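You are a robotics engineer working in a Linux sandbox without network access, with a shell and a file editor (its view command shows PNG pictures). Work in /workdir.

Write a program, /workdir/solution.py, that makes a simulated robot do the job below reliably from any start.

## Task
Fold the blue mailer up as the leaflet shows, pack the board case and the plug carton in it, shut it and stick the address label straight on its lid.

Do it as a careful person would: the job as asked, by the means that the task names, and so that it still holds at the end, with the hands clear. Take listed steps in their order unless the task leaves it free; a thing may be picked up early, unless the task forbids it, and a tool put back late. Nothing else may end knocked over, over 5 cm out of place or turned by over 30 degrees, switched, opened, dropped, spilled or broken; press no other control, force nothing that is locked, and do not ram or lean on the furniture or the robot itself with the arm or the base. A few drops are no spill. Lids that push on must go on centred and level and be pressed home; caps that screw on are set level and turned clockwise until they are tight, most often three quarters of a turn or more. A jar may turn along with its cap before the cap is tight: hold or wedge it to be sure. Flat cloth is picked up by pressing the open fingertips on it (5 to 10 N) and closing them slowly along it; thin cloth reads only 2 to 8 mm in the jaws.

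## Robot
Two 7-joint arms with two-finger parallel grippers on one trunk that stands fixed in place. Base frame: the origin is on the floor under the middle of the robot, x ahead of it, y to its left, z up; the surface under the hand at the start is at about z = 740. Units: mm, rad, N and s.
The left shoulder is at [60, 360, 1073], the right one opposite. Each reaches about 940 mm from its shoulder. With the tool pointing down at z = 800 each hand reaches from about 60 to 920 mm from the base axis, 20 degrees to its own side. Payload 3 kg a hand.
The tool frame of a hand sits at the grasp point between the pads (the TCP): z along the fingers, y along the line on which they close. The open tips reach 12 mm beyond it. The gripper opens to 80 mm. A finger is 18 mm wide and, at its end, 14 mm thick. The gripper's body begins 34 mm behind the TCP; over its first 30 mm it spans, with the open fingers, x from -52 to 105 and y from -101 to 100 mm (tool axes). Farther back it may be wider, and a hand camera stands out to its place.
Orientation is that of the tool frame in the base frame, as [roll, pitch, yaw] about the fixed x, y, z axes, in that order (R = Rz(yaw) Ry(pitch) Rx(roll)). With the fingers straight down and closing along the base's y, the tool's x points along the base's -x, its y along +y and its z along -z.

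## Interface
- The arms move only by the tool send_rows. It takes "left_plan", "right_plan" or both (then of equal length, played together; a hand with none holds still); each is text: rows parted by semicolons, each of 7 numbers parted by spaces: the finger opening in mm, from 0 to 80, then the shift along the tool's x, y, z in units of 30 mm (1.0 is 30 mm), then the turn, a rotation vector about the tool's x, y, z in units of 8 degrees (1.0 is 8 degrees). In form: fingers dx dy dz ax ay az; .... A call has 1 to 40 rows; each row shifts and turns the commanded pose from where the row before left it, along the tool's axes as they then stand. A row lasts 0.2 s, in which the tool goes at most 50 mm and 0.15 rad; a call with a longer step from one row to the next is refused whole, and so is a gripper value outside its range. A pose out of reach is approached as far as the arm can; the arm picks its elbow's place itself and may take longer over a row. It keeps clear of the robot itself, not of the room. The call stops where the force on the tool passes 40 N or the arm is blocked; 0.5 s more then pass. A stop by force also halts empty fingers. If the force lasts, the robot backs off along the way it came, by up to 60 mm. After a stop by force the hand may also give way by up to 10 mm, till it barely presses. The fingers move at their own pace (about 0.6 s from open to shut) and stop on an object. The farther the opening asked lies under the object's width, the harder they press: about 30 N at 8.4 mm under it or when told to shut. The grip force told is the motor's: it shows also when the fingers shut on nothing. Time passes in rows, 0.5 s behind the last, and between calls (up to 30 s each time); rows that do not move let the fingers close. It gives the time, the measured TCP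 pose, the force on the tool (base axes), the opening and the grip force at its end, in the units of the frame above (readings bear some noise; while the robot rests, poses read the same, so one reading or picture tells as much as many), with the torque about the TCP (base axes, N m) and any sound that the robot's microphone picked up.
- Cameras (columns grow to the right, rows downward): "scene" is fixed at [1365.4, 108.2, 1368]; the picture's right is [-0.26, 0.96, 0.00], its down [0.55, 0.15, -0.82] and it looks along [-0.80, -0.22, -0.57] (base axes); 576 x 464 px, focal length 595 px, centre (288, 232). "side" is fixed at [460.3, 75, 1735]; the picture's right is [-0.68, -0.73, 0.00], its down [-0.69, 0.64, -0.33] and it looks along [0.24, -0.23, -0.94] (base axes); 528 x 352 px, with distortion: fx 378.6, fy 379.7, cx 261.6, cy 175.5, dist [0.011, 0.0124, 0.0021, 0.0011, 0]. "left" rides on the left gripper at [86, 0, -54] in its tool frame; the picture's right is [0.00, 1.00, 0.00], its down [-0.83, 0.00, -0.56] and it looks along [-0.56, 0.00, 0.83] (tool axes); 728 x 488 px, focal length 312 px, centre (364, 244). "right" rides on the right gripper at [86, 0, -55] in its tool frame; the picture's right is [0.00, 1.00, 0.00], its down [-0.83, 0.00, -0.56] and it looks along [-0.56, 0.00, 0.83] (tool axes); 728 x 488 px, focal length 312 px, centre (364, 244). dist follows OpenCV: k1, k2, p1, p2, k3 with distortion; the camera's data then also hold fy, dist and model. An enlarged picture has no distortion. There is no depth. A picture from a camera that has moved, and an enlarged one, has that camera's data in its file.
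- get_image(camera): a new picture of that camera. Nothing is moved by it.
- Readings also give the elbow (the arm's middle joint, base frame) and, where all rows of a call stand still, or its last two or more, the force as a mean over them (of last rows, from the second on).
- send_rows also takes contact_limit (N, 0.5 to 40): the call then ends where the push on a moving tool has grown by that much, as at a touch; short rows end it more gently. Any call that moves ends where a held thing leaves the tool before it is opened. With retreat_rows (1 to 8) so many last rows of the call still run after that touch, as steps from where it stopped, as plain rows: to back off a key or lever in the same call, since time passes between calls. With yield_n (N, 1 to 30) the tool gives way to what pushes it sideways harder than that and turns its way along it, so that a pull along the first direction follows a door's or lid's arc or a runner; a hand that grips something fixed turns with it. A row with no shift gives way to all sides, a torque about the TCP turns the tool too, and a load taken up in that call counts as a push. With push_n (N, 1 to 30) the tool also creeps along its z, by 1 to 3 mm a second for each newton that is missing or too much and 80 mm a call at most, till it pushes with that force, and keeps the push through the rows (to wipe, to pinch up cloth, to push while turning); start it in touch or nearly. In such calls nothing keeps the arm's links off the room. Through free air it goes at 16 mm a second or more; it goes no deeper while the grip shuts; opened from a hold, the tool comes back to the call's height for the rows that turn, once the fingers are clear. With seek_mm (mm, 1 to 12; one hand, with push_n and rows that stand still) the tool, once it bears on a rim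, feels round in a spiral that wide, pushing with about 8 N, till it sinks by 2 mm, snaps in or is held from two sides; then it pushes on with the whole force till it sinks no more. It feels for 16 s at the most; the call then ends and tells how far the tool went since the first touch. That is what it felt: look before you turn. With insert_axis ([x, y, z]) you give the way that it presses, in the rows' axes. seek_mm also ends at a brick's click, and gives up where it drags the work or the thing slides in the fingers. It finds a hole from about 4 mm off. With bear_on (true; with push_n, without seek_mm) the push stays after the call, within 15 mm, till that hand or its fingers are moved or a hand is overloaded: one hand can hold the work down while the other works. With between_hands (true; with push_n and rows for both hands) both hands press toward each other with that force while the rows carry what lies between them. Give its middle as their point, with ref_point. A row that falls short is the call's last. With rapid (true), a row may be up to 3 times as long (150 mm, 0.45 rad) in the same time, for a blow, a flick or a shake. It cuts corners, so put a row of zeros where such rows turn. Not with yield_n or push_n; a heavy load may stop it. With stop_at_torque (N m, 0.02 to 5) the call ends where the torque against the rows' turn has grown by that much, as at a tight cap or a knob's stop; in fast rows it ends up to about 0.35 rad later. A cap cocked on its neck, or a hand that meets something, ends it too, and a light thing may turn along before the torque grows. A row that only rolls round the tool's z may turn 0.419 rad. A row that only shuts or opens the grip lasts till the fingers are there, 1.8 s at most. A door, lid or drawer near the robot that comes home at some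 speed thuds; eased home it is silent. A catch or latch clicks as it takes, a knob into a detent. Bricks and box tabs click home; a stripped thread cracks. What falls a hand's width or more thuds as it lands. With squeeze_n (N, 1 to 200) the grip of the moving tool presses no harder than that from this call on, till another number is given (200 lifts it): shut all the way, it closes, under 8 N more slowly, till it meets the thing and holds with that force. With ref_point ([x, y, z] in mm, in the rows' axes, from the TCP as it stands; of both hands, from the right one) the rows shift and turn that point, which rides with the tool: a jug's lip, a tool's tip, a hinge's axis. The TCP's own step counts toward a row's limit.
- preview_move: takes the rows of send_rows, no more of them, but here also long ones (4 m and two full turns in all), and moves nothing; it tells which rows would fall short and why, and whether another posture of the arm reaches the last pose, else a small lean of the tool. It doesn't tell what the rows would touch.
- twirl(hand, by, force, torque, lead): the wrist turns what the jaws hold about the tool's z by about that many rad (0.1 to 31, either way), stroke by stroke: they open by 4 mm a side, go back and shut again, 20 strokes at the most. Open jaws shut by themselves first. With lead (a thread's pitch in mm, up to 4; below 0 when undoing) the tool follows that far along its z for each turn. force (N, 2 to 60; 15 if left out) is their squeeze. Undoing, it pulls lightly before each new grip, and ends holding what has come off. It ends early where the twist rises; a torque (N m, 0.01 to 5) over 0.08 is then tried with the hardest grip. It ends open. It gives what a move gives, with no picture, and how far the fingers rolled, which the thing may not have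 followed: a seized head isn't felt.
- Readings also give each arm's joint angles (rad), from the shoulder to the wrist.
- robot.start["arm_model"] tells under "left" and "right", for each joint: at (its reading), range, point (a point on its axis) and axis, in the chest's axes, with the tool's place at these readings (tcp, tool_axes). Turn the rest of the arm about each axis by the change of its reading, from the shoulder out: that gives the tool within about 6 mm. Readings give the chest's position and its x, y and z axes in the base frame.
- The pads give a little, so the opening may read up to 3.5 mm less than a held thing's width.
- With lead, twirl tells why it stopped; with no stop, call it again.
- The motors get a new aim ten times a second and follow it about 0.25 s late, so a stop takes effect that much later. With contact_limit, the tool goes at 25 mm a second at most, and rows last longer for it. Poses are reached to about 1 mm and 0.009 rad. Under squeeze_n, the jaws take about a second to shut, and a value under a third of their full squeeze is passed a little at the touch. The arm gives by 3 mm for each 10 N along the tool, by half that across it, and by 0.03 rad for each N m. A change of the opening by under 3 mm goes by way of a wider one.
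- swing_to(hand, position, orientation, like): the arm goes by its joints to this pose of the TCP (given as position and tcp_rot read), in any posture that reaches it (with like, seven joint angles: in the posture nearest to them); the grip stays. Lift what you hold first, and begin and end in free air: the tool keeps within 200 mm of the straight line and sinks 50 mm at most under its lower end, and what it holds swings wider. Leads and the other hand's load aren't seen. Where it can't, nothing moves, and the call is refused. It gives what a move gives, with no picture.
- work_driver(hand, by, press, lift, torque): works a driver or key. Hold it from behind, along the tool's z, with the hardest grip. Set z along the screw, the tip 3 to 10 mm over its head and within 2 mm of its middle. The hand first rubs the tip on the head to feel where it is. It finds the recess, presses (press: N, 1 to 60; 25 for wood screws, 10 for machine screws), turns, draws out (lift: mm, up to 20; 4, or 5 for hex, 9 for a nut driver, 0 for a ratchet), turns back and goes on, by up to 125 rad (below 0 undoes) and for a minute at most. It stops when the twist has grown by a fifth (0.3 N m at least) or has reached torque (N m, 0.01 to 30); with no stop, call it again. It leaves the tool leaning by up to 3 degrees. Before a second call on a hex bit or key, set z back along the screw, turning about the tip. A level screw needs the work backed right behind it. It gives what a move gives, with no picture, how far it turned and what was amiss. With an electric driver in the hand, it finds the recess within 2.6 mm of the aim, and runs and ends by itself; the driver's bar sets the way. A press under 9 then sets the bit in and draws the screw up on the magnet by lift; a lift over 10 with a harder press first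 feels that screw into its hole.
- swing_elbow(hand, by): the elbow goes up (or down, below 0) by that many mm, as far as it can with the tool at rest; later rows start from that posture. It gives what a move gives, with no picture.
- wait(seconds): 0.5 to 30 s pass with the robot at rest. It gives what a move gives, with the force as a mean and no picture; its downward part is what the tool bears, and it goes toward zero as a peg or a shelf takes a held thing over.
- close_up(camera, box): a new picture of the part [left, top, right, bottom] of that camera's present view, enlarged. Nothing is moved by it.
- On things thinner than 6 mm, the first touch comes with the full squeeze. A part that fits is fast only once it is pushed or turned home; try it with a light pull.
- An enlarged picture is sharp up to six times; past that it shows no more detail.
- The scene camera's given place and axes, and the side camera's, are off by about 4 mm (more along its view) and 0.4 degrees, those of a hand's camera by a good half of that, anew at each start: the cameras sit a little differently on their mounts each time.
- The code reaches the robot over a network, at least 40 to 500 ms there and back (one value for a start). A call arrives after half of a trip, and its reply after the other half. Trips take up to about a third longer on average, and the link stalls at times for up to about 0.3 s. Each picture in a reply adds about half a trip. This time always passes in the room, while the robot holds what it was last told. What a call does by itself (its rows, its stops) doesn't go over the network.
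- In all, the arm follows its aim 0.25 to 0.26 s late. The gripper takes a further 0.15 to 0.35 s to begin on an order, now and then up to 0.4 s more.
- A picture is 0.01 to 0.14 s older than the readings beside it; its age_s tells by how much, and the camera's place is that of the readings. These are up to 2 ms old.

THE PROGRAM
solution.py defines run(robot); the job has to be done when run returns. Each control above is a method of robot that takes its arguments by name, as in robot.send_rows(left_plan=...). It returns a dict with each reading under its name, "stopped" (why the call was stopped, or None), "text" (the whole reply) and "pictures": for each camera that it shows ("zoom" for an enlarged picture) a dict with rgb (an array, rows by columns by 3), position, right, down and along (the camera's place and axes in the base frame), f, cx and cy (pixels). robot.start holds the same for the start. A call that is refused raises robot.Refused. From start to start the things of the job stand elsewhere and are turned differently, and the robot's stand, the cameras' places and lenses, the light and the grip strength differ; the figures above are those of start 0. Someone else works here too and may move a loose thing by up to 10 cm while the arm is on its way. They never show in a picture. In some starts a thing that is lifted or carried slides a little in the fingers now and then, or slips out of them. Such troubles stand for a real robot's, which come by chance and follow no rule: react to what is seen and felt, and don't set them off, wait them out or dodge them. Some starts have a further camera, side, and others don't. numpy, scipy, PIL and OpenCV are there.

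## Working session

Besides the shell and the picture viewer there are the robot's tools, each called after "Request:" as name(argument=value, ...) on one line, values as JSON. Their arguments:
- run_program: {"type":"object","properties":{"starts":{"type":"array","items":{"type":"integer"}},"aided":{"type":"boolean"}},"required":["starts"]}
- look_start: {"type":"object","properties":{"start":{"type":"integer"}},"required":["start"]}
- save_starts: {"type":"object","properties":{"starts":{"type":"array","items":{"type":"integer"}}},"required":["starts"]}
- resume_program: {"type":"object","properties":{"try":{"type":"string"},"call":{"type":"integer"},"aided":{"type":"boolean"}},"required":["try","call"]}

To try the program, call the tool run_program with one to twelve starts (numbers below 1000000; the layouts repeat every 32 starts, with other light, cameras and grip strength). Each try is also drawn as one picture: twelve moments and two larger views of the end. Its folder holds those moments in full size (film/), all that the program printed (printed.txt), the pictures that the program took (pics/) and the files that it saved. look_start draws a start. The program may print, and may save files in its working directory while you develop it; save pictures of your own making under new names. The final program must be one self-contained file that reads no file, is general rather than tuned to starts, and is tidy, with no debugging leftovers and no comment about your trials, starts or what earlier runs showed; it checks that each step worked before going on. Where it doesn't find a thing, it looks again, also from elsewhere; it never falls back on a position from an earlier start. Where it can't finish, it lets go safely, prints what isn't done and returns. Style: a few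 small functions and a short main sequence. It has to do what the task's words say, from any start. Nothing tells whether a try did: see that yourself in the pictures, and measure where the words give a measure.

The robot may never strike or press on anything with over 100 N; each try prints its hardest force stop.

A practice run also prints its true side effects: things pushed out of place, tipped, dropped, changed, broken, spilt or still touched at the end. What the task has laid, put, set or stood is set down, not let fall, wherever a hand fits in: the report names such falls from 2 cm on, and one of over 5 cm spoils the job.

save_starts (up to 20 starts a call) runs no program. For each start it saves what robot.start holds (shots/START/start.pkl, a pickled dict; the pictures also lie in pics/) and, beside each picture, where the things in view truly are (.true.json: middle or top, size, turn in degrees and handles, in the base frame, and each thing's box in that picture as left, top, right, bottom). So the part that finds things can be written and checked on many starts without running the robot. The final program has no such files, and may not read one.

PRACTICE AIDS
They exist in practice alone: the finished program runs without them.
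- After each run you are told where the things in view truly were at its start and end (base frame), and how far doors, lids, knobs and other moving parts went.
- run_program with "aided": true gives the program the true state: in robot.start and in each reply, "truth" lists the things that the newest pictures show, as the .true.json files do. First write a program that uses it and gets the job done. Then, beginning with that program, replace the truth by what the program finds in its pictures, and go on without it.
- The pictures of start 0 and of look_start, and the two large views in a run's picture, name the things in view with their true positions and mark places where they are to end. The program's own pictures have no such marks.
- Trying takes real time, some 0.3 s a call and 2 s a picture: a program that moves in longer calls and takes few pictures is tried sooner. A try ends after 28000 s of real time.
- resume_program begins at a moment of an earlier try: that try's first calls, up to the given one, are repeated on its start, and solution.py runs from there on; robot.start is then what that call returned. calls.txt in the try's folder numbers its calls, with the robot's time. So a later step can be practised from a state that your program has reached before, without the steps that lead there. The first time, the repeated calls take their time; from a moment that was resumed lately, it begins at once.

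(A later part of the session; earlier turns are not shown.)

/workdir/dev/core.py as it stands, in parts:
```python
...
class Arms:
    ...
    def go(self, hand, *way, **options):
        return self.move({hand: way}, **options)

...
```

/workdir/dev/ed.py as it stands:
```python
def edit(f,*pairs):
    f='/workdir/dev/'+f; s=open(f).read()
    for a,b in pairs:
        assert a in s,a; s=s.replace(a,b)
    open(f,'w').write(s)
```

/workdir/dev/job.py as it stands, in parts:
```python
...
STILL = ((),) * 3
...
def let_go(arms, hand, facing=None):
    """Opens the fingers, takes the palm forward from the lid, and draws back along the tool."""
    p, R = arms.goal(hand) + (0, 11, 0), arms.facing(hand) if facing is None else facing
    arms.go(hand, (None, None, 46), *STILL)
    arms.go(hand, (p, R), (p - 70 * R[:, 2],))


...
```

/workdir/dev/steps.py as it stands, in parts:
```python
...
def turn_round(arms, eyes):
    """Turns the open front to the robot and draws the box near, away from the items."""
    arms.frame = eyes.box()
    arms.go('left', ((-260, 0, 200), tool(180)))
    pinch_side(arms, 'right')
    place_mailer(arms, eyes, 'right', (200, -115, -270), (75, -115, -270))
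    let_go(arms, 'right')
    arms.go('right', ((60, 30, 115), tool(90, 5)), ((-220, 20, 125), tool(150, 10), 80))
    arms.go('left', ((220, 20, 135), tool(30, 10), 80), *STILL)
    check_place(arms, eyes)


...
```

```bash
cd /workdir; cat dev/eyes.py; cat dev/c9.py; cat dev/c10.py
```

```text
# ---------------------------------------------------------------- the mailer's shape
# Box frame: origin under the middle of the floor, y toward the front wall. Outlines are those of the flat blank.

def mirror(half):
    return half + [(-x, y) for x, y in half[::-1]]


PANELS = {      # name: the panel it hangs on, a point of its crease, the crease's direction, outline
    'floor': (None, (0, 0), (1, 0), mirror([(93.3, -56.3), (93.3, 56.3)])),
    'front': ('floor', (0, 56.3), (1, 0), mirror([(90, 56.3), (90, 114.5), (11, 114.5), (8, 107), (2, 104)])),
    'back': ('floor', (0, -56.3), (-1, 0), mirror([(89.6, -117), (89.6, -56.3)])),
    'lid': ('back', (0, -117), (-1, 0), mirror([(81.6, -226), (81.6, -117)])),
    'flap': ('lid', (0, -226), (-1, 0), mirror([(56, -276.4), (67, -273.7), (74.2, -265), (76.8, -253), (76.8, -226)]))}
for s in (1, -1):
    for name, parent, x, outline in (
            ('front ear', 'front', 90, [(90, 59), (141, 59), (141, 97.4), (116, 110.4), (90, 112)]),
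            ('back ear', 'back', 90, [(90, -113), (116, -111.4), (141.3, -98.2), (141.3, -60), (90, -60)]),
            ('wing', 'lid', 82, [(82, -217.8), (131, -199.8), (131, -164), (119.5, -144.7), (103.5, -127.2), (88, -118.6), (82, -118)]),
            ('side', 'floor', 93.3, [(93.3, -57.5), (152.4, -57.5), (152.4, 57.5), (93.3, 57.5)]),
            ('rim', ('side', s), 152.4, [(152.4, -53.4), (158.5, -53.4), (158.5, 53.4), (152.4, 53.4)]),
            ('lining', ('rim', s), 158.5, [(158.5, -53.4), (214.5, -50.5), (214.5, 50.5), (158.5, 53.4)])):
        PANELS[name, s] = (parent, (s * x, 0), (0, -s), [(s * x, y) for x, y in outline[::s]])
CARD = 3.0
CAMERA_DOUBT = {'scene': vec(5, 5, 9, .4, .4, .4), 'left': vec(3, 3, 3, .3, .3, .3), 'right': vec(3, 3, 3, .3, .3, .3)}


def trace(outline):
    """Points along a counterclockwise outline, each with its direction."""
    points, tangents = [], []
    for a, b in zip(outline, np.roll(outline, -1, 0)):
        n = int(np.linalg.norm(b - a) / 5) + 1
        points += [(*(a + (b - a) * (k + .5) / n), CARD / 2) for k in range(n)]
        tangents += [(*(b - a) / np.linalg.norm(b - a), 0)] * n
    return np.array(points), np.array(tangents)


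TRACES = {name: trace(np.array(panel[3], float)) for name, panel in PANELS.items()}
CUTS = np.cumsum([len(points) for points, _ in TRACES.values()])[:-1]


def outlines(shape):
    """Points on all panels' outlines, with tangents and face normals, for the given place and crease angles."""
    placed, parts = {None: (rot('z', shape['yaw']), vec(shape['x'], shape['y'], TABLE))}, []
    for name, (parent, point, axis, _) in PANELS.items():
        turn, point = cv2.Rodrigues(np.radians(shape.get(name, 0)) * vec(*axis, 0))[0], vec(*point, CARD / 2)
        R, t = placed[parent]
        R, t = placed[name] = R @ turn, t + R @ (point - turn @ point)
        points, tangents = TRACES[name]
        parts.append((points @ R.T + t, tangents @ R.T, np.tile(R[:, 2], (len(points), 1))))
    return [np.vstack(column) for column in zip(*parts)]


# ---------------------------------------------------------------- pictures

class View:
    """A picture with its camera; fix corrects the camera's place (mm) and axes (degrees)."""

    def __init__(self, camera, picture, fix=np.zeros(6)):
        self.camera, self.picture = camera, picture
        self.rgb = picture['rgb'].astype(np.float32)
        self.correct(fix)
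        r, g, b = cv2.split(cv2.GaussianBlur(self.rgb, (0, 0), .8))
        self.tint = b - r
        self.blue = ((b > 1.45 * r + 8) & (b > 1.05 * g + 4)).astype(np.float32)
        self.small = self.blue[2::5, 2::5] > 0

    def correct(self, fix):
        axes = np.array([self.picture[k] for k in ('right', 'down', 'along')], float)
        self.origin = self.picture['position'] + fix[:3] @ axes
        self.axes = cv2.Rodrigues(np.radians(fix[3:]))[0] @ axes

    def project(self, points):
        q = (points - self.origin) @ self.axes.T
        return self.picture['f'] * q[..., :2] / np.maximum(q[..., 2:], 2) + (self.picture['cx'] - .5, self.picture['cy'] - .5)

    def shows(self, uv):
        return ((uv >= 0) & (uv <= np.array(self.blue.shape[::-1]) - 1)).all(-1)

    def faces(self, points, normals):
        """The outlines moved to the card's faces that are turned to the camera."""
        return points + CARD / 2 * normals * np.sign(((self.origin - points) * normals).sum(1, keepdims=True))

    def silhouette(self, points, scale=1):
        mask = np.zeros(self.blue[scale // 2::scale, scale // 2::scale].shape, np.uint8)
        uv = np.clip((self.project(points) - scale // 2) / scale, -9000, 9000)
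        for polygon in np.split(np.int32(16 * uv), CUTS):
            cv2.fillPoly(mask, [polygon], 1, shift=4)
        return mask

    def edges(self, shape, reach):
        """Looks across the expected silhouette, up to reach mm, for the place where blue ends.
        Gives the points tried, and for those found their numbers, image points, normals and tolerances."""
        points, tangents, normals = outlines(shape)
        points = self.faces(points, normals)
        uv = self.project(points)
        along = self.project(points + tangents) - uv
        out = along[:, ::-1] * (1, -1) / (np.linalg.norm(along, axis=1, keepdims=True) + 1e-9)
        out *= np.sign((out * (self.project(points + np.cross(tangents, normals)) - uv)).sum(1, keepdims=True))
        depth = (points - self.origin) @ self.axes[2]
        scale = self.picture['f'] / np.maximum(depth, 30)
        mask = self.silhouette(points).astype(np.float32)
        i = np.flatnonzero((depth > 30) & self.shows(uv - 5 * out) & self.shows(uv + 5 * out) & (pick(mask, uv - 3 * out) > .5)
                           & (pick(mask, uv + 2 * out) + pick(mask, uv + (2 + scale[:, None] * 1.5) * out) < .5))
        if not len(i):
            return 0, i, uv[i], out[i], scale[i]
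        offsets = np.linspace(-1, 1, 41) * (reach * scale[i, None] + 2)

        def across(image, shift):
            return pick(image, uv[i, None] + (offsets + shift)[..., None] * out[i, None])
        drop = (across(self.tint, -.7) - across(self.tint, .7)) * (across(self.blue, -3) > .6) * (across(self.blue, 2.5) < .4)
        best = np.argmax(drop * np.hanning(61)[10:51], 1)
        rows, near = np.arange(len(i)), np.abs(offsets - offsets[np.arange(len(i)), best, None]) < 1.5
        shift = (offsets * drop * near).sum(1) / ((drop * near).sum(1) + 1e-9)
        found = drop[rows, best] > 3
        return len(i), i[found], (uv[i] + shift[:, None] * out[i])[found], out[i][found], np.hypot(.4, .4 * scale[i])[found]


def pick(image, uv):
    grid = np.float32(uv).reshape(len(uv), -1, 2)
    return cv2.remap(image, grid, None, cv2.INTER_LINEAR).reshape(uv.shape[:-1] + image.shape[2:])


def mismatch(views, shape):
    """How badly the shape's silhouette covers the blue. Blue that is missing counts less: an arm may hide it."""
    points, cost = outlines(shape)[0], 0
    for view in views:
        drawn = view.silhouette(points, 5) > 0
        cost += ((view.small & ~drawn).sum() + .4 * (drawn & ~view.small).sum()) / max(view.small.sum(), 400)
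    return cost


def descend(cost, start, steps, scales=(4, 2, 1, .5, .25)):
    """Changes one value at a time, in ever smaller steps, while the cost falls."""
    best, lowest = start, cost(start)
    for scale in scales:
        for _ in range(8):
            before = lowest
            for key, sign in itertools.product(steps, (1, -1)):
                trial = {**best, key: best[key] + sign * scale * steps[key]}
                if (c := cost(trial)) < lowest:
                    best, lowest = trial, c
            if lowest == before:
                break
    return best


def rough_fit(views, shape, doubt):
    return descend(lambda s: mismatch(views, s) + .004 * sum(abs(s[k] - shape[k]) / doubt[k] for k in doubt), shape, doubt)


def fine_fit(views, shape, doubt, fixes=None, reaches=(8, 4, 2)):
    """Fits the shape, and with fixes also the cameras, to the blue's edges. Gives it and the share of edges that agree."""
    keys, cameras = list(doubt), list(fixes or ())
    spread = np.concatenate([[doubt[k] for k in keys]] + [CAMERA_DOUBT[c] for c in cameras])

    def unpack(z):
        z = z * spread
        for camera, fix in zip(cameras, z[len(keys):].reshape(-1, 6)):
            fixes[camera] = fix
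            for view in views:
                if view.camera == camera:
                    view.correct(fix)
        return {**shape, **{k: shape[k] + dz for k, dz in zip(keys, z)}}

    def errors(z):
        points, _, normals = outlines(unpack(z))
        return np.concatenate([((view.project(view.faces(points[i], normals[i])) - uv) * out).sum(1) / tolerance
                               for view, (_, i, uv, out, tolerance) in zip(views, found)])
    z = np.zeros(len(spread))
    for reach in reaches:
        found = [view.edges(unpack(z), reach) for view in views]
        z = least_squares(lambda z: np.r_[errors(z), 3 * z], z, loss='cauchy', f_scale=reach / 2, max_nfev=8).x
    return unpack(z), (np.abs(errors(z)) < 2.5).sum() / max(sum(f[0] for f in found), 150)


def from_above(view, image, middle, half, grain):
    """An image of the view, redrawn on the level plane through middle; also gives each pixel's place."""
    x, y = np.meshgrid(*[np.arange(-half, half + 1, grain)] * 2)
    places = middle + np.dstack([x, y, 0 * x])
    return pick(image, view.project(places)), places


def flat_guesses(views):
    """Places for the flat blank, all round the middle of the largest patch of blue."""
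    blue, places = max((from_above(v, v.blue, vec(550, 0, TABLE), 700, 5) for v in views), key=lambda found: found[0].sum())
    _, _, stats, middles = cv2.connectedComponentsWithStats(cv2.blur(blue, (3, 3)).round().astype(np.uint8))
    if len(stats) < 2:
        return []
    u, v = middles[1 + stats[1:, 4].argmax()].astype(int)
    return [dict(x=places[v, u, 0] - 48 * sin(a), y=places[v, u, 1] + 48 * cos(a), yaw=a) for a in range(-180, 180, 8)]


def table_edge(views, label):
    """The table's edge that the label points to, as a frame abreast of the label. The table is redder than the floor."""
    def step(angle, distances):
        frame, total = Frame(label.o, label.yaw + angle), 0
        line = np.dstack(np.meshgrid(np.arange(-60, 600, 8.), distances, 0)[:3])
        for view, warmth in zip(views, warmths):
            inner, outer = (view.project(frame.out(line + (0, d, 0))) for d in (-7, 7))
            clear = view.shows(inner) & view.shows(outer) & (pick(view.blue, inner) + pick(view.blue, outer) == 0)
            total += (np.clip(pick(warmth, inner) - pick(warmth, outer), -.02, .02) * clear).sum(1)
        return cv2.blur(total, (1, 5)).max(), angle, distances[cv2.blur(total, (1, 5)).argmax()]
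    warmths = [(c[..., 0] - c[..., 1]) / (c.sum(2) + 30) for c in (cv2.blur(v.rgb, (3, 3)) for v in views)]
    _, angle, distance = max(step(a, np.arange(150, 450, 2.)) for a in range(-40, 41))
    return Frame(Frame(label.o, label.yaw + angle).out((0, distance, 0)), label.yaw + angle)


# ---------------------------------------------------------------- the printed things

WOOD, BLUE, BLACK, WHITE, GREY = (135, 125, 100), (45, 80, 130), (38, 40, 42), (205, 205, 185), (150, 150, 135)
PRINTS = {      # name: height of its top, and its patches from the lowest up as half width, y from, y to, colour
    'board case': (17, [(38, -27, 27, BLACK), (29.7, -17, 17, (180, 165, 40)), (21, -14, 0, GREY)]),
    'plug carton': (16, [(31.5, -19.7, 19.7, WHITE), (31.5, 8, 19.7, (55, 130, 65))]),
    'address label': (0, [(33, -42, 42, WHITE), (23, 12, 28, (110, 110, 100))])}
FEEDER = 75.0
CONTRAST = np.float32([[.33, .33, .33], [2, -2, 0], [.5, .5, -1]])      # brightness, red to green, yellow to blue


def paint(name, points, ground):
    """The colours that the thing shows at points of its own frame. The label's barcode end overhangs its dark feeder."""
    colours = np.full(points.shape, ground, np.float32)
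    for half, low, high, colour in [(60, -100, 18, BLACK)] * (name == 'address label' and ground == WOOD) + PRINTS[name][1]:
        colours[(np.abs(points[..., 0]) <= half) & (points[..., 1] >= low) & (points[..., 1] <= high)] = colour
    return cv2.transform(colours, CONTRAST)


def match(view, name, middle, within, ground):
    """The best place for the thing's print in a view, on the level plane through middle; gives likeness and frame."""
    half, _, high, _ = PRINTS[name][1][0]
    size = 4 * int(max(half, high) / 4 + 3)
    detail = view.picture['f'] / np.linalg.norm(middle - view.origin)
    image = cv2.transform(cv2.GaussianBlur(view.rgb, (0, 0), detail), CONTRAST)
    picture, places = from_above(view, image, middle, within + size, 4)
    square, guesses = from_above(view, image, np.zeros(3), size, 4)[1], []
    for yaw in range(-180, 180, 15):
        scores = cv2.matchTemplate(picture, paint(name, square @ rot('z', yaw), ground), cv2.TM_CCOEFF_NORMED)
        _, score, _, (u, v) = cv2.minMaxLoc(scores)
        guesses.append((score, yaw, *places[v + size // 4, u + size // 4, :2]))
    points = np.dstack(np.meshgrid(np.arange(-half - 6, half + 6.1, .5), np.arange(-high - 6, high + 6.1, .5), 0))
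    colours, points = cv2.GaussianBlur(paint(name, points, ground), (0, 0), 2.5)[::3, ::3].copy(), points[::3, ::3].copy()

    def likeness(s):
        seen = pick(image, view.project(Frame((s['x'], s['y'], middle[2]), s['yaw']).out(points)))
        return cv2.matchTemplate(seen, colours, cv2.TM_CCOEFF_NORMED)[0, 0]
    fits = [descend(lambda s: -likeness(s), dict(x=x, y=y, yaw=yaw), dict(x=.7, y=.7, yaw=1)) for _, yaw, x, y in sorted(guesses)[-2:]]
    best = max(fits, key=likeness)
    return likeness(best), Frame((best['x'], best['y'], TABLE), best['yaw'])


class Eyes:
    """The three cameras, and what is known of the mailer's place and crease angles."""

    def __init__(self, robot):
        self.robot, self.shape = robot, {}
        self.fixes = {camera: np.zeros(6) for camera in CAMERA_DOUBT}

    def look(self):
        return [View(c, self.robot.get_image(camera=c)['pictures'][c], fix) for c, fix in self.fixes.items()]

    def find_blank(self, views):
        """Finds the flat blank, and sets the cameras right by its outline."""
        guesses, doubt = flat_guesses(views), dict(x=8, y=8, yaw=3)
        if not guesses:
            return False
        guess = rough_fit(views, min(guesses, key=lambda s: mismatch(views, s)), doubt)
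        shape, agreement = fine_fit(views, guess, doubt, self.fixes, (14, 8, 4, 2))
        self.shape = {**dict.fromkeys(PANELS, 0.), **shape}
        return agreement > .7

    def find_mailer(self, views, expected):
        """Finds the mailer where it is expected, else anywhere near. The creases named may have any angle."""
        shape = {**self.shape, **expected}
        doubt = {'front': 3, 'back': 3, 'lid': 2, 'flap': 3, **dict.fromkeys(expected, 10), 'x': 5, 'y': 5, 'yaw': 2}
< truncated lines 276-291 >
...(match(v, name, near + PRINTS[name][0] * UP, within, ground) for v in views), key=lambda m: m[0])
        return frame if likeness > .72 else None
from emu import *
import model
from scipy.spatial import cKDTree
G=load_code('core','eyes','job','steps'); Frame=G['Frame']
NAMES={'F':'front','B':'back','L':'lid','T':'flap'}
for n,s in(('l',1),('r',-1)): NAMES.update({'ef'+n:('front ear',s),'eb'+n:('back ear',s),'w'+n:('wing',s),'O'+n:('side',s),'T'+n:('rim',s),'I'+n:('lining',s)})
EDGE={14:((314,131),45.5),21:((410,120),0),27:((276,305),45)}
def sim(n,upto=99,all=False):
    e=Emu(n); T=e.T; cache={}
    def fr(k): return Frame((*T[k]['centre'][:2],740),T[k]['yaw']%360-180)
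    class Fake(G['Eyes']):
        def look(s): e.t+=2; return []
        def find_blank(s,v): f=fr('blue mailer'); s.shape={**dict.fromkeys(G['PANELS'],0.),'x':f.o[0],'y':f.o[1],'yaw':f.yaw}; return True
        def find_mailer(s,v,ex): s.shape.update(ex); return True
        def find(s,v,name,near,within,ground=None):
            if ground==G['BLUE']: return Frame(near,s.shape['yaw'])
            return fr(name) if name in T else None
    def table_edge(v,label):
        if n in EDGE: return Frame((*EDGE[n][0],740),EDGE[n][1])
        F=fr('leaflet'); return Frame(F.out((F.into(label.o)[0],553,0)),F.yaw)
    G['table_edge']=table_edge
    if n in EDGE: E=table_edge(0,0); T['leaflet']=dict(centre=E.out((285,-553,133)),yaw=E.yaw+180,size=[420,192,266])
    a=G['Arms'](e); eyes=Fake(e); held=set()
    held={}
    def width(h):
        if a.aim[h][2]: held.pop(h,0); return a.aim[h][2]
        f=sys._getframe(2)
        if f.f_code.co_name in('pinch_front','pinch_side'): held[h]=3.5 if f.f_code.co_name[-1]=='t' else 10
        return held.get(h,0)
    a.width=width; g0=a.grips; a.grips=lambda h,t:t>30 or abs(width(h)-t)<2
    def card():
        if not eyes.shape or e.where().startswith(('raise_back','swing_lid','crease_flap','tuck_flap','press_lid','raise_front','lift_edge')): return None
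        key=tuple(eyes.shape[v] for v in NAMES.values())
        if key not in cache: cache[key]=np.vstack(list(model.box(**dict(zip(NAMES,key))).values()))[::5]
        if e.where().startswith('slide'):
            h=min(HANDS,key=lambda h:a.aim[h][0][2]); m=e.arm[h]
            if 'grip' not in cache: b=eyes.box(); cache['grip']=(b.out(cache[key])-m.p)@m.R
            return cache['grip']@m.R.T+m.p
        cache.pop('grip',0); return eyes.box().out(cache[key])
    e.card=card; orig={k:G[k] for k in('draw_nearer','take','lock_side','peel_label')}
    def draw(arms,hand,spot,end):
        k=min(('board case','plug carton'),key=lambda k:np.linalg.norm(fr(k).o-spot) if k in T else 1e9); t=T.pop(k); orig['draw_nearer'](arms,hand,spot,end); T[k]={**t,'centre':[*end[:2],748]}
    def take(arms,hand,item):
        T.pop(min(('board case','plug carton'),key=lambda k:np.linalg.norm(fr(k).o-item.o) if k in T else 1e9)); e.used.append(hand[0]); orig['take'](arms,hand,item)
    def lock(arms,hand): orig['lock_side'](arms,hand); arms.clicks=2
    def peel(arms,hand): T.pop('address label'); orig['peel_label'](arms,hand)
    G.update(draw_nearer=draw,take=take,lock_side=lock,peel_label=peel); e.used=[]; out=[]
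    try:
        for name,step,*d in G['STEPS'][:upto]:
            e.notes.clear(); step(a,eyes,*d)
            out+=[f"  {step.__name__}{d[-1] if d else ''} "+r.replace('<'+step.__name__,'') for r in report(e,all,SKIP)]
    except G['Trouble'] as t: out.append(f'  TROUBLE {step.__name__} {t}')
    finally: G.update(orig)
    print(f'== {n} t{e.t:.0f} calls {e.calls}',e.used,*out,sep='\n' if out else ' ',flush=True); return e
SKIP={(w,'arms') for w in('fold_ears','straddle','lock_side')}|{('raise_front','arms'),('raise_front','table'),('lift_edge','arms'),('raise_back','arms')}|{(w,'cardh') for w in('fold_ears','raise_side','straddle','lock_side','fold_wing','put_in','hold_wall_down')}
if __name__=='__main__':
    for n in sys.argv[1:]: e=sim(int(n))
    if len(sys.argv)==2: print({k:round(v) for k,v in e.times.items()})
from c9 import *
np.set_printoptions(precision=1,suppress=True,linewidth=200)
lo,hi=int(sys.argv[3]),int(sys.argv[4]); o1,o2=Emu.send_rows,Emu.swing_elbow
def show(s,t):
    if lo<=s.calls<=hi: print(s.calls,t,*[f'{h[0]}{(a.p+12*a.R[:,2]-(0,0,740)).round().astype(int)} q{a.q} as{a.aside():.0f}' for h,a in s.arm.items()])
def sr(s,**k): r=o1(s,**k); show(s,sys._getframe(3).f_code.co_name); return r
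def se(s,**k): r=o2(s,**k); show(s,'elbow'); return r
Emu.send_rows,Emu.swing_elbow=sr,se
sim(int(sys.argv[1]),int(sys.argv[2]))
```

```bash
cd /workdir; cat dev/emu.py; cat dev/c8.py | head -40; ls runs | tail -20
```

```text
"""Kinematic stand-in for the robot: follows rows exactly, notes reach, joint margins and clearances."""
import sys,collections; sys.path.insert(0,'/workdir/dev')
from clear import *
from scipy.spatial.distance import cdist
RANGE=np.array([[-2.86,2.86],[-1.73,1.73],[-2.86,2.86],[0.105,3.04],[-2.86,2.86],[-0.576,3.124],[-3.648,2.077]])
CH=vec(0,0,1073.2)
def rod(v): return cv2.Rodrigues(v)[0]
def rv(R): return Rotation.from_matrix(R).as_rotvec()
class Arm:
    def __init__(s,m,q):
        s.ax,s.pt,s.at,s.tcp,s.Rt=np.array(m['axis'],float),np.array(m['point'],float),np.array(m['at'],float),vec(*m['tcp']),np.array(m['tool_axes'],float).T
        s.ax/=np.linalg.norm(s.ax,axis=1,keepdims=True); s.Rt=Rotation.from_matrix(s.Rt).as_matrix()
        s.q=np.array(q,float); s.fk(); s.cp,s.cR,s.g=s.p.copy(),s.R.copy(),80.
    def fk(s):
        R=np.eye(3); t=np.zeros(3); P=[];A=[]
        for a,p,d in zip(s.ax,s.pt,s.q-s.at):
            P.append(R@p+t+CH); A.append(R@a); Q=rod(a*d); t=t+R@(p-Q@p); R=R@Q
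        s.P,s.A,s.R,s.p=np.array(P),np.array(A),R@s.Rt,R@s.tcp+t+CH
    def aside(s):
        c=np.cross(s.P[4]-s.P[0],UP); return (s.P[3]-s.P[0])@c/np.linalg.norm(c)
    def err(s):
        E=s.cR@s.R.T; return np.r_[(s.cp-s.p)/300,cv2.Rodrigues(E)[0].ravel()]
    def jac(s): return np.vstack([np.cross(s.A,s.p-s.P).T/300,s.A.T])
    def solve(s,n=12):
        for _ in range(n):
            e=s.err()
            if np.linalg.norm(e)<1e-3: break
            J=s.jac(); dq=J.T@np.linalg.solve(J@J.T+4e-4*np.eye(6),e)
            hit=(s.q+dq<RANGE[:,0])|(s.q+dq>RANGE[:,1])
            if hit.any(): J=J*~hit; dq=J.T@np.linalg.solve(J@J.T+4e-4*np.eye(6),e)
            s.q=np.clip(s.q+dq/max(1,abs(dq).max()/.3),*RANGE.T); s.fk()
        return np.linalg.norm(s.err())*300
    def swing(s):
        for _ in range(60):
            n=np.linalg.svd(s.jac())[2][-1]; dz=sum(n[i]*np.cross(s.A[i],s.P[3]-s.P[i])[2] for i in range(3))
            if abs(dz)<25: break
            q=s.q.copy(); z=s.P[3,2]; s.q=s.q+.05*n*np.sign(dz); s.fk(); s.solve()
            if s.margin().min()<.05 or s.P[3,2]<z: s.q=q; s.fk(); break
    def margin(s): return np.minimum(s.q-RANGE[:,0],RANGE[:,1]-s.q)
    def caps(s):
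        z=s.R[:,2]; tip=s.p+TIP*z; c=tip-222*z; W,E,a=s.P[4],s.P[3],s.A[5]*-np.sign(s.pt[0,1]); f=(E-W)/np.linalg.norm(E-W); x,y=s.R[:,0],s.R[:,1]
        f5=s.A[4]*np.sign(s.A[4]@f)
        return [('wrist',W-5*a,W+80*a,54),('l6',c+20*z,c-40*z,48),('fore',W+90*a,W+70*a+180*f5,38),('fore2',W+200*f5,E,58),('elbow',E-60*s.A[3],E+60*s.A[3],60),('l7',c+60*z,c+35*z,44),
                ('palm',tip-66*z-82*y,tip-66*z+82*y,20),('palm',tip-92*z-82*y,tip-92*z+82*y,20),('cam',tip-76*z-36*x,tip-76*z+90*x,18),
                ('fing',tip-9*z+(7+s.g/2)*y,tip-46*z+(10+s.g/2)*y,9),('fing',tip-9*z-(7+s.g/2)*y,tip-46*z-(10+s.g/2)*y,9)]
    def balls(s):
        C=s.caps(); k=np.linspace(0,1,7)[:,None]
        return [c[0] for c in C for _ in k],np.vstack([a+k*(b-a) for _,a,b,_ in C]),np.repeat([c[3] for c in C],7)
def between(A,B):
    n,P,r=A; m,Q,t=B; D=cdist(P,Q)-r[:,None]-t; i,j=np.unravel_index(D.argmin(),D.shape); return D[i,j],n[i],m[j]
def boxd(P,c,size,yaw):
    q=np.abs((P-c)@rot('z',yaw))-np.array(size)/2
class Emu:
    class Refused(Exception): pass
    def __init__(s,n):
        d,s.T=load(n); s.arm={h:Arm(d['arm_model'][h],d[h+'_joint angles']) for h in HANDS}; s.t=0; s.calls=0
        s.notes=collections.defaultdict(dict); s.start={**d,**s.reply()}; s.card=None; s.times=collections.Counter()
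        lab=s.T['address label']
        s.T.setdefault('label feeder',dict(centre=vec(*lab['centre'][:2],777)+rot('z',lab['yaw'])@vec(0,41,0),size=[120,118,75],yaw=lab['yaw']))
    def reply(s):
        r=dict(time=s.t,stopped=None,text='',heard=None)
        for h,a in s.arm.items():
            r.update({h+'_position':a.p,h+'_tcp_rot':Rotation.from_matrix(a.R).as_euler('xyz'),h+'_wrist_force':np.zeros(3),h+'_grip_width':a.g,h+'_elbow':a.P[3],h+'_joint angles':a.q.copy()})
        return r
    def where(s):
        f=sys._getframe(2); tags=[]
        while f and f.f_code.co_name!='run':
            if f.f_code.co_name not in('move','play','go','<lambda>','<listcomp>','<dictcomp>','send_rows','bear','press','raise_elbow','check','wait','<module>'): tags.append(f.f_code.co_name)
            f=f.f_back
        return '<'.join(tags[:2])
    def note(s,w,key,v,info=''):
        if v<s.notes[w].get(key,(1e9,))[0]: s.notes[w][key]=(v,info)
    def check(s,w,moving):
        B={h:a.balls() for h,a in s.arm.items()}; d,i,j=between(B['left'],B['right']); s.note(w,'arms',d,f'{i}/{j}#{s.calls}')
        for h in moving:
            n,P,r=B[h]; a=s.arm[h]; m=a.margin(); s.note(w,'joint',m.min()*100,f'{h[0]}q{m.argmin()+1}#{s.calls}')
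            def put(key,D): s.note(w,key,(D-r).min(),f'{h[0]}.{n[(D-r).argmin()]}#{s.calls}')
            for k in('label feeder','address label','board case','plug carton'):
                if t:=s.T.get(k): put(k.split()[1],boxd(P,vec(*t['centre']),t['size'],t['yaw']))
            put('table',P[:,2]-740+np.array([x=='fing' for x in n])*99)
            if L:=s.T.get('leaflet'):
                q=(P-vec(*L['centre'][:2],740))@rot('z',L['yaw']+180); wd,ht=L['size'][1:]; ln=np.hypot(wd,ht); u=q-vec(0,wd/2,0)
                along,off=u@vec(0,-wd,ht)/ln,u@vec(0,ht,wd)/ln
                put('leaflet',np.sqrt(np.maximum(abs(q[:,0])-210,0)**2+np.maximum(along-ln,0)**2+np.maximum(off,0)**2))
            if s.card is not None and (C:=s.card()) is not None:
                D=cdist(P,C).min(1); put('card',D+np.array([x in('fing','palm','cam') for x in n])*999); put('cardh',D+np.array([x not in('palm','cam') for x in n])*999)
    def send_rows(s,**k):
        plans={h:np.array([[float(x) for x in r.split()] for r in k[h+'_plan'].split(';')]) for h in HANDS if h+'_plan' in k}; w=s.where(); s.calls+=1
        n=len(next(iter(plans.values())))
        for i in range(n):
            moving=[]
            for h,rows in plans.items():
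                a,r=s.arm[h],rows[i]; a.g=r[0]
                assert np.linalg.norm(r[1:4])*30<=50.01 and np.linalg.norm(r[4:])*8<=8.6,(w,r)
                if abs(r[1:]).max()>1e-4:
                    a.cp=a.cp+a.cR@r[1:4]*30; a.cR=a.cR@rod(np.radians(r[4:]*8)); q=a.q.copy(); s.note(w,'reach',-a.solve(),f'{h[0]}#{s.calls}'); moving.append(h)
                    s.note(w,'jump',-abs(a.q-q).max()*100,f'{h[0]}q{abs(a.q-q).argmax()+1}#{s.calls}')
            if moving: s.check(w,moving)
        s.t+=.2*n+.85; s.times[w.split('<')[0]]+=.2*n+.85; return s.reply()
    def wait(s,seconds): s.t+=seconds; s.times['wait']+=seconds; return s.reply()
    def swing_elbow(s,hand,by):
        s.arm[hand].swing(); s.calls+=1; s.t+=1.5; s.times['elbow']+=1.5; s.check(s.where(),[hand]); return s.reply()

LIMIT=dict(arms=40,joint=12,reach=-2,jump=-45,feeder=12,label=10,case=8,carton=8,leaflet=12,table=5,card=15,cardh=6)
def report(e,all=False,skip=()):
    out=[]
    for w,n in e.notes.items():
        bad=[f'{k}={v:.0f}({i})' for k,(v,i) in n.items() if (v<LIMIT[k] or (all and k in('arms','joint'))) and (w.split('<')[0],k) not in skip]
        if bad: out.append(w+': '+' '.join(bad))
    return out
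def load_code(*files):
    G={}
    for f in files: exec(compile(open(f'/workdir/dev/{f}.py').read(),f,'exec'),G)
    G['Arms'].bear=lambda *a,**k:True; G['nudge']=lambda *a,**k:True
    return G
from clear import *
for s in range(32):
    d,T=load(s); L=T.get('leaflet'); 
    if not L: F=Frame((0,0,740),0); t='noleaf'
    else:
        F=Frame((*L['centre'][:2],740),L['yaw']%360-180); F=Frame(F.out((0,553,0)),F.yaw); t=f"{F.o[0]:.0f},{F.o[1]:.0f}/{F.yaw:.0f}"
    f=lambda n:'%4.0f %4.0f /%4.0f'%(*F.into(T[n]['centre'])[:2],(T[n]['yaw']-F.yaw)%360-180)
    print(f'{s:2d} {t:12s} M',f('blue mailer'),' L',f('address label'),' C',f('board case'),' P',f('plug carton'),' sh',np.int32(F.into(SHOULDER['left'])[:2]),np.int32(F.into(SHOULDER['right'])[:2]))
042_start0
043_start0
044_start0
045_start0
046_start0
047_start0
048_start0
049_start0
050_start0
051_start0
052_start0
052_start12
052_start2
052_start7
053_start2
054_start0
055_start0
056_start0
057_start0
058_start0
```

```bash
cd /workdir/dev; export OMP_NUM_THREADS=1 OPENBLAS_NUM_THREADS=1; sed -n 270,292p eyes.py; python3 - <<'E'
from ed import edit
edit('job.py',("""    arms.go(hand, (None, None, 46), *STILL)
    arms.go(hand, (p, R), (p - 70 * R[:, 2],))
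""","""    arms.go(hand, (None, None, 46), *STILL, *STILL, (p, R), (p - 70 * R[:, 2],))
"""))
edit('steps.py',("(75, -115, -270))","(115, -115, -270))"))
E
(python3 c9.py 0 4 7 9 > /tmp/a.txt &) ; python3 c9.py 12 17 25 2 > /tmp/b.txt; sleep 5; cat /tmp/a.txt /tmp/b.txt | cut -c1-170
```

```text
        return agreement > .7

    def find_mailer(self, views, expected):
        """Finds the mailer where it is expected, else anywhere near. The creases named may have any angle."""
        shape = {**self.shape, **expected}
        doubt = {'front': 3, 'back': 3, 'lid': 2, 'flap': 3, **dict.fromkeys(expected, 10), 'x': 5, 'y': 5, 'yaw': 2}
        fits = [fine_fit(views, rough_fit(views, shape, doubt), doubt)]
        if fits[0][1] < .6:
            shifts = itertools.product(range(-120, 121, 20), range(-120, 121, 20), (-20, 0, 20))
            moved = min(({**shape, 'x': shape['x'] + x, 'y': shape['y'] + y, 'yaw': shape['yaw'] + a} for x, y, a in shifts),
                        key=lambda s: mismatch(views, s))
            fits.append(fine_fit(views, rough_fit(views, moved, doubt), doubt))
        best, agreement = max(fits, key=lambda fit: fit[1])
        self.shape = best if agreement > .4 else shape
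        return agreement > .4

    def box(self, side=1):
        return Frame((self.shape['x'], self.shape['y'], TABLE), self.shape['yaw'], side)

    def find(self, views, name, near, within, ground=WOOD):
        """The frame of a printed thing that lies at the height of near, or None."""
        likeness, frame = max((match(v, name, near + PRINTS[name][0] * UP, within, ground) for v in views), key=lambda m: m[0])
        return frame if likeness > .72 else None
== 0 t979 calls 322
['r', 'r']
  turn_sideways slide<place_mailer: card=6(l.wrist#46)
  turn_sideways let_go: card=13(l.wrist#47)
  turn_ears_in1 pinch_front<hold_front: card=-2(l.wrist#50)
  turn_ears_in1 fold_ears: card=4(r.wrist#61)
  roll_side1 raise_side: card=11(l.wrist#70)
  turn_ears_in-1 fold_ears: card=14(l.wrist#111)
  pack40 draw_nearer<draw: card=4(r.wrist#201)
  stick_label lay_label: arms=37(cam/palm#295)
== 4 t951 calls 314
['r', 'l']
  turn_ears_in1 pinch_front<hold_front: card=-1(l.wrist#48)
  turn_ears_in1 fold_ears: feeder=12(r.fing#50) card=4(r.wrist#59)
  roll_side1 raise_side: card=13(l.wrist#68)
  turn_ears_in-1 fold_ears: card=15(l.wrist#108)
  turn_wing_in1 pinch_front: feeder=5(r.cam#213) label=9(r.cam#213)
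  turn_wing_in1 slide<place_mailer: feeder=6(r.cam#215)
  stick_label lay_label: arms=37(cam/palm#287)
== 7 t954 calls 315
['r', 'l']
  turn_ears_in1 pinch_front<hold_front: card=-3(l.wrist#48)
  turn_ears_in1 fold_ears: card=5(r.wrist#59)
  roll_side1 raise_side: joint=1(rq7#66) card=9(l.wrist#68)
  turn_ears_in-1 fold_ears: card=14(l.wrist#113)
  pack40 draw_nearer<draw: card=14(l.wrist#194)
  pack40 take<take: card=0(l.fore#199)
  stick_label lay_label: arms=37(cam/palm#288)
== 9 t1042 calls 373
['r', 'l']
  turn_ears_in1 pinch_front<hold_front: card=-5(l.wrist#48)
  turn_ears_in1 fold_ears: card=6(r.wrist#59)
  roll_side1 raise_side: joint=1(rq7#66) card=5(l.wrist#68)
  roll_side1 let_go: card=12(l.wrist#97)
  turn_ears_in-1 fold_ears: card=14(l.wrist#113)
  pack54 beside_lid<fetch: jump=-58(rq1#164)
  pack54 fetch: joint=2(rq1#166)
  pack54 take<take: joint=0(rq1#168)
  pack54 put_in: joint=0(rq1#180)
  pack54 pack<sim: jump=-48(rq1#198)
  pack40 beside_lid<fetch: jump=-49(rq1#201)
  pack40 draw_nearer<draw: card=6(l.wrist#212)
  pack40 take<take: card=7(l.fore#216)
  turn_wing_in1 pinch_front: jump=-61(rq5#233) joint=6(rq1#236)
  turn_wing_in1 slide<place_mailer: joint=7(rq1#237)
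  turn_wing_in1 let_go: joint=11(rq1#249)
  turn_wing_in-1 fold_wing: joint=0(rq3#265)
  shut_lid shut_lid<sim: joint=0(rq1#268)
  shut_lid swing_lid: jump=-95(rq5#273) joint=0(rq1#271)
  shut_lid crease_flap: joint=0(rq1#275)
  shut_lid tuck_flap: joint=0(rq1#311)
  shut_lid press_lid: joint=0(rq1#321)
  stick_label peel_label<peel: joint=6(rq1#336)
  stick_label lay_label: arms=37(cam/palm#346) joint=1(rq1#344)
== 12 t975 calls 340
['r', 'r']
  turn_ears_in1 pinch_front<hold_front: card=-1(l.wrist#51)
  turn_ears_in1 fold_ears: card=4(r.wrist#62)
  roll_side1 raise_side: card=13(l.wrist#71)
  turn_ears_in-1 fold_ears: card=14(l.wrist#111)
  stick_label lay_label: arms=37(cam/palm#313)
== 17 t980 calls 325
['r', 'l']
  turn_ears_in1 pinch_front<hold_front: card=-3(l.wrist#48)
  turn_ears_in1 fold_ears: feeder=11(r.fing#51) card=6(r.wrist#59)
  roll_side1 raise_side: joint=0(rq7#66) card=9(l.wrist#68)
  turn_ears_in-1 fold_ears: card=15(l.wrist#108)
  turn_wing_in1 pinch_front: feeder=7(r.cam#224)
  turn_wing_in1 slide<place_mailer: feeder=10(r.cam#225)
  stick_label lay_label: arms=37(cam/palm#297)
== 25 t966 calls 320
['r', 'l']
  fold_front crease_back: arms=38(cam/wrist#18)
  turn_ears_in1 pinch_front<hold_front: card=-5(l.wrist#50)
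  turn_ears_in1 fold_ears: feeder=10(r.fing#53) card=5(r.wrist#61)
  roll_side1 raise_side: joint=1(rq7#68) card=4(l.wrist#70)
  roll_side1 let_go: card=11(l.wrist#99)
  turn_ears_in-1 fold_ears: card=14(l.wrist#115)
  pack40 draw_nearer<draw: reach=-13(l#193) card=6(l.wrist#197)
  pack40 take<take: card=4(l.fore#201)
  turn_wing_in1 pinch_front: feeder=5(r.cam#221)
  turn_wing_in1 slide<place_mailer: feeder=7(r.cam#222)
  shut_lid swing_lid: arms=40(wrist/palm#255)
== 2 t982 calls 325
['r', 'l']
  turn_ears_in1 pinch_front<hold_front: card=-0(l.wrist#51)
  turn_ears_in1 fold_ears: card=4(r.wrist#62)
  roll_side1 raise_side: card=13(l.wrist#71)
  turn_ears_in-1 fold_ears: card=15(l.wrist#111)
  roll_side-1 raise_side: joint=10(lq7#123)
  stick_label lay_label: arms=37(cam/palm#298)
```

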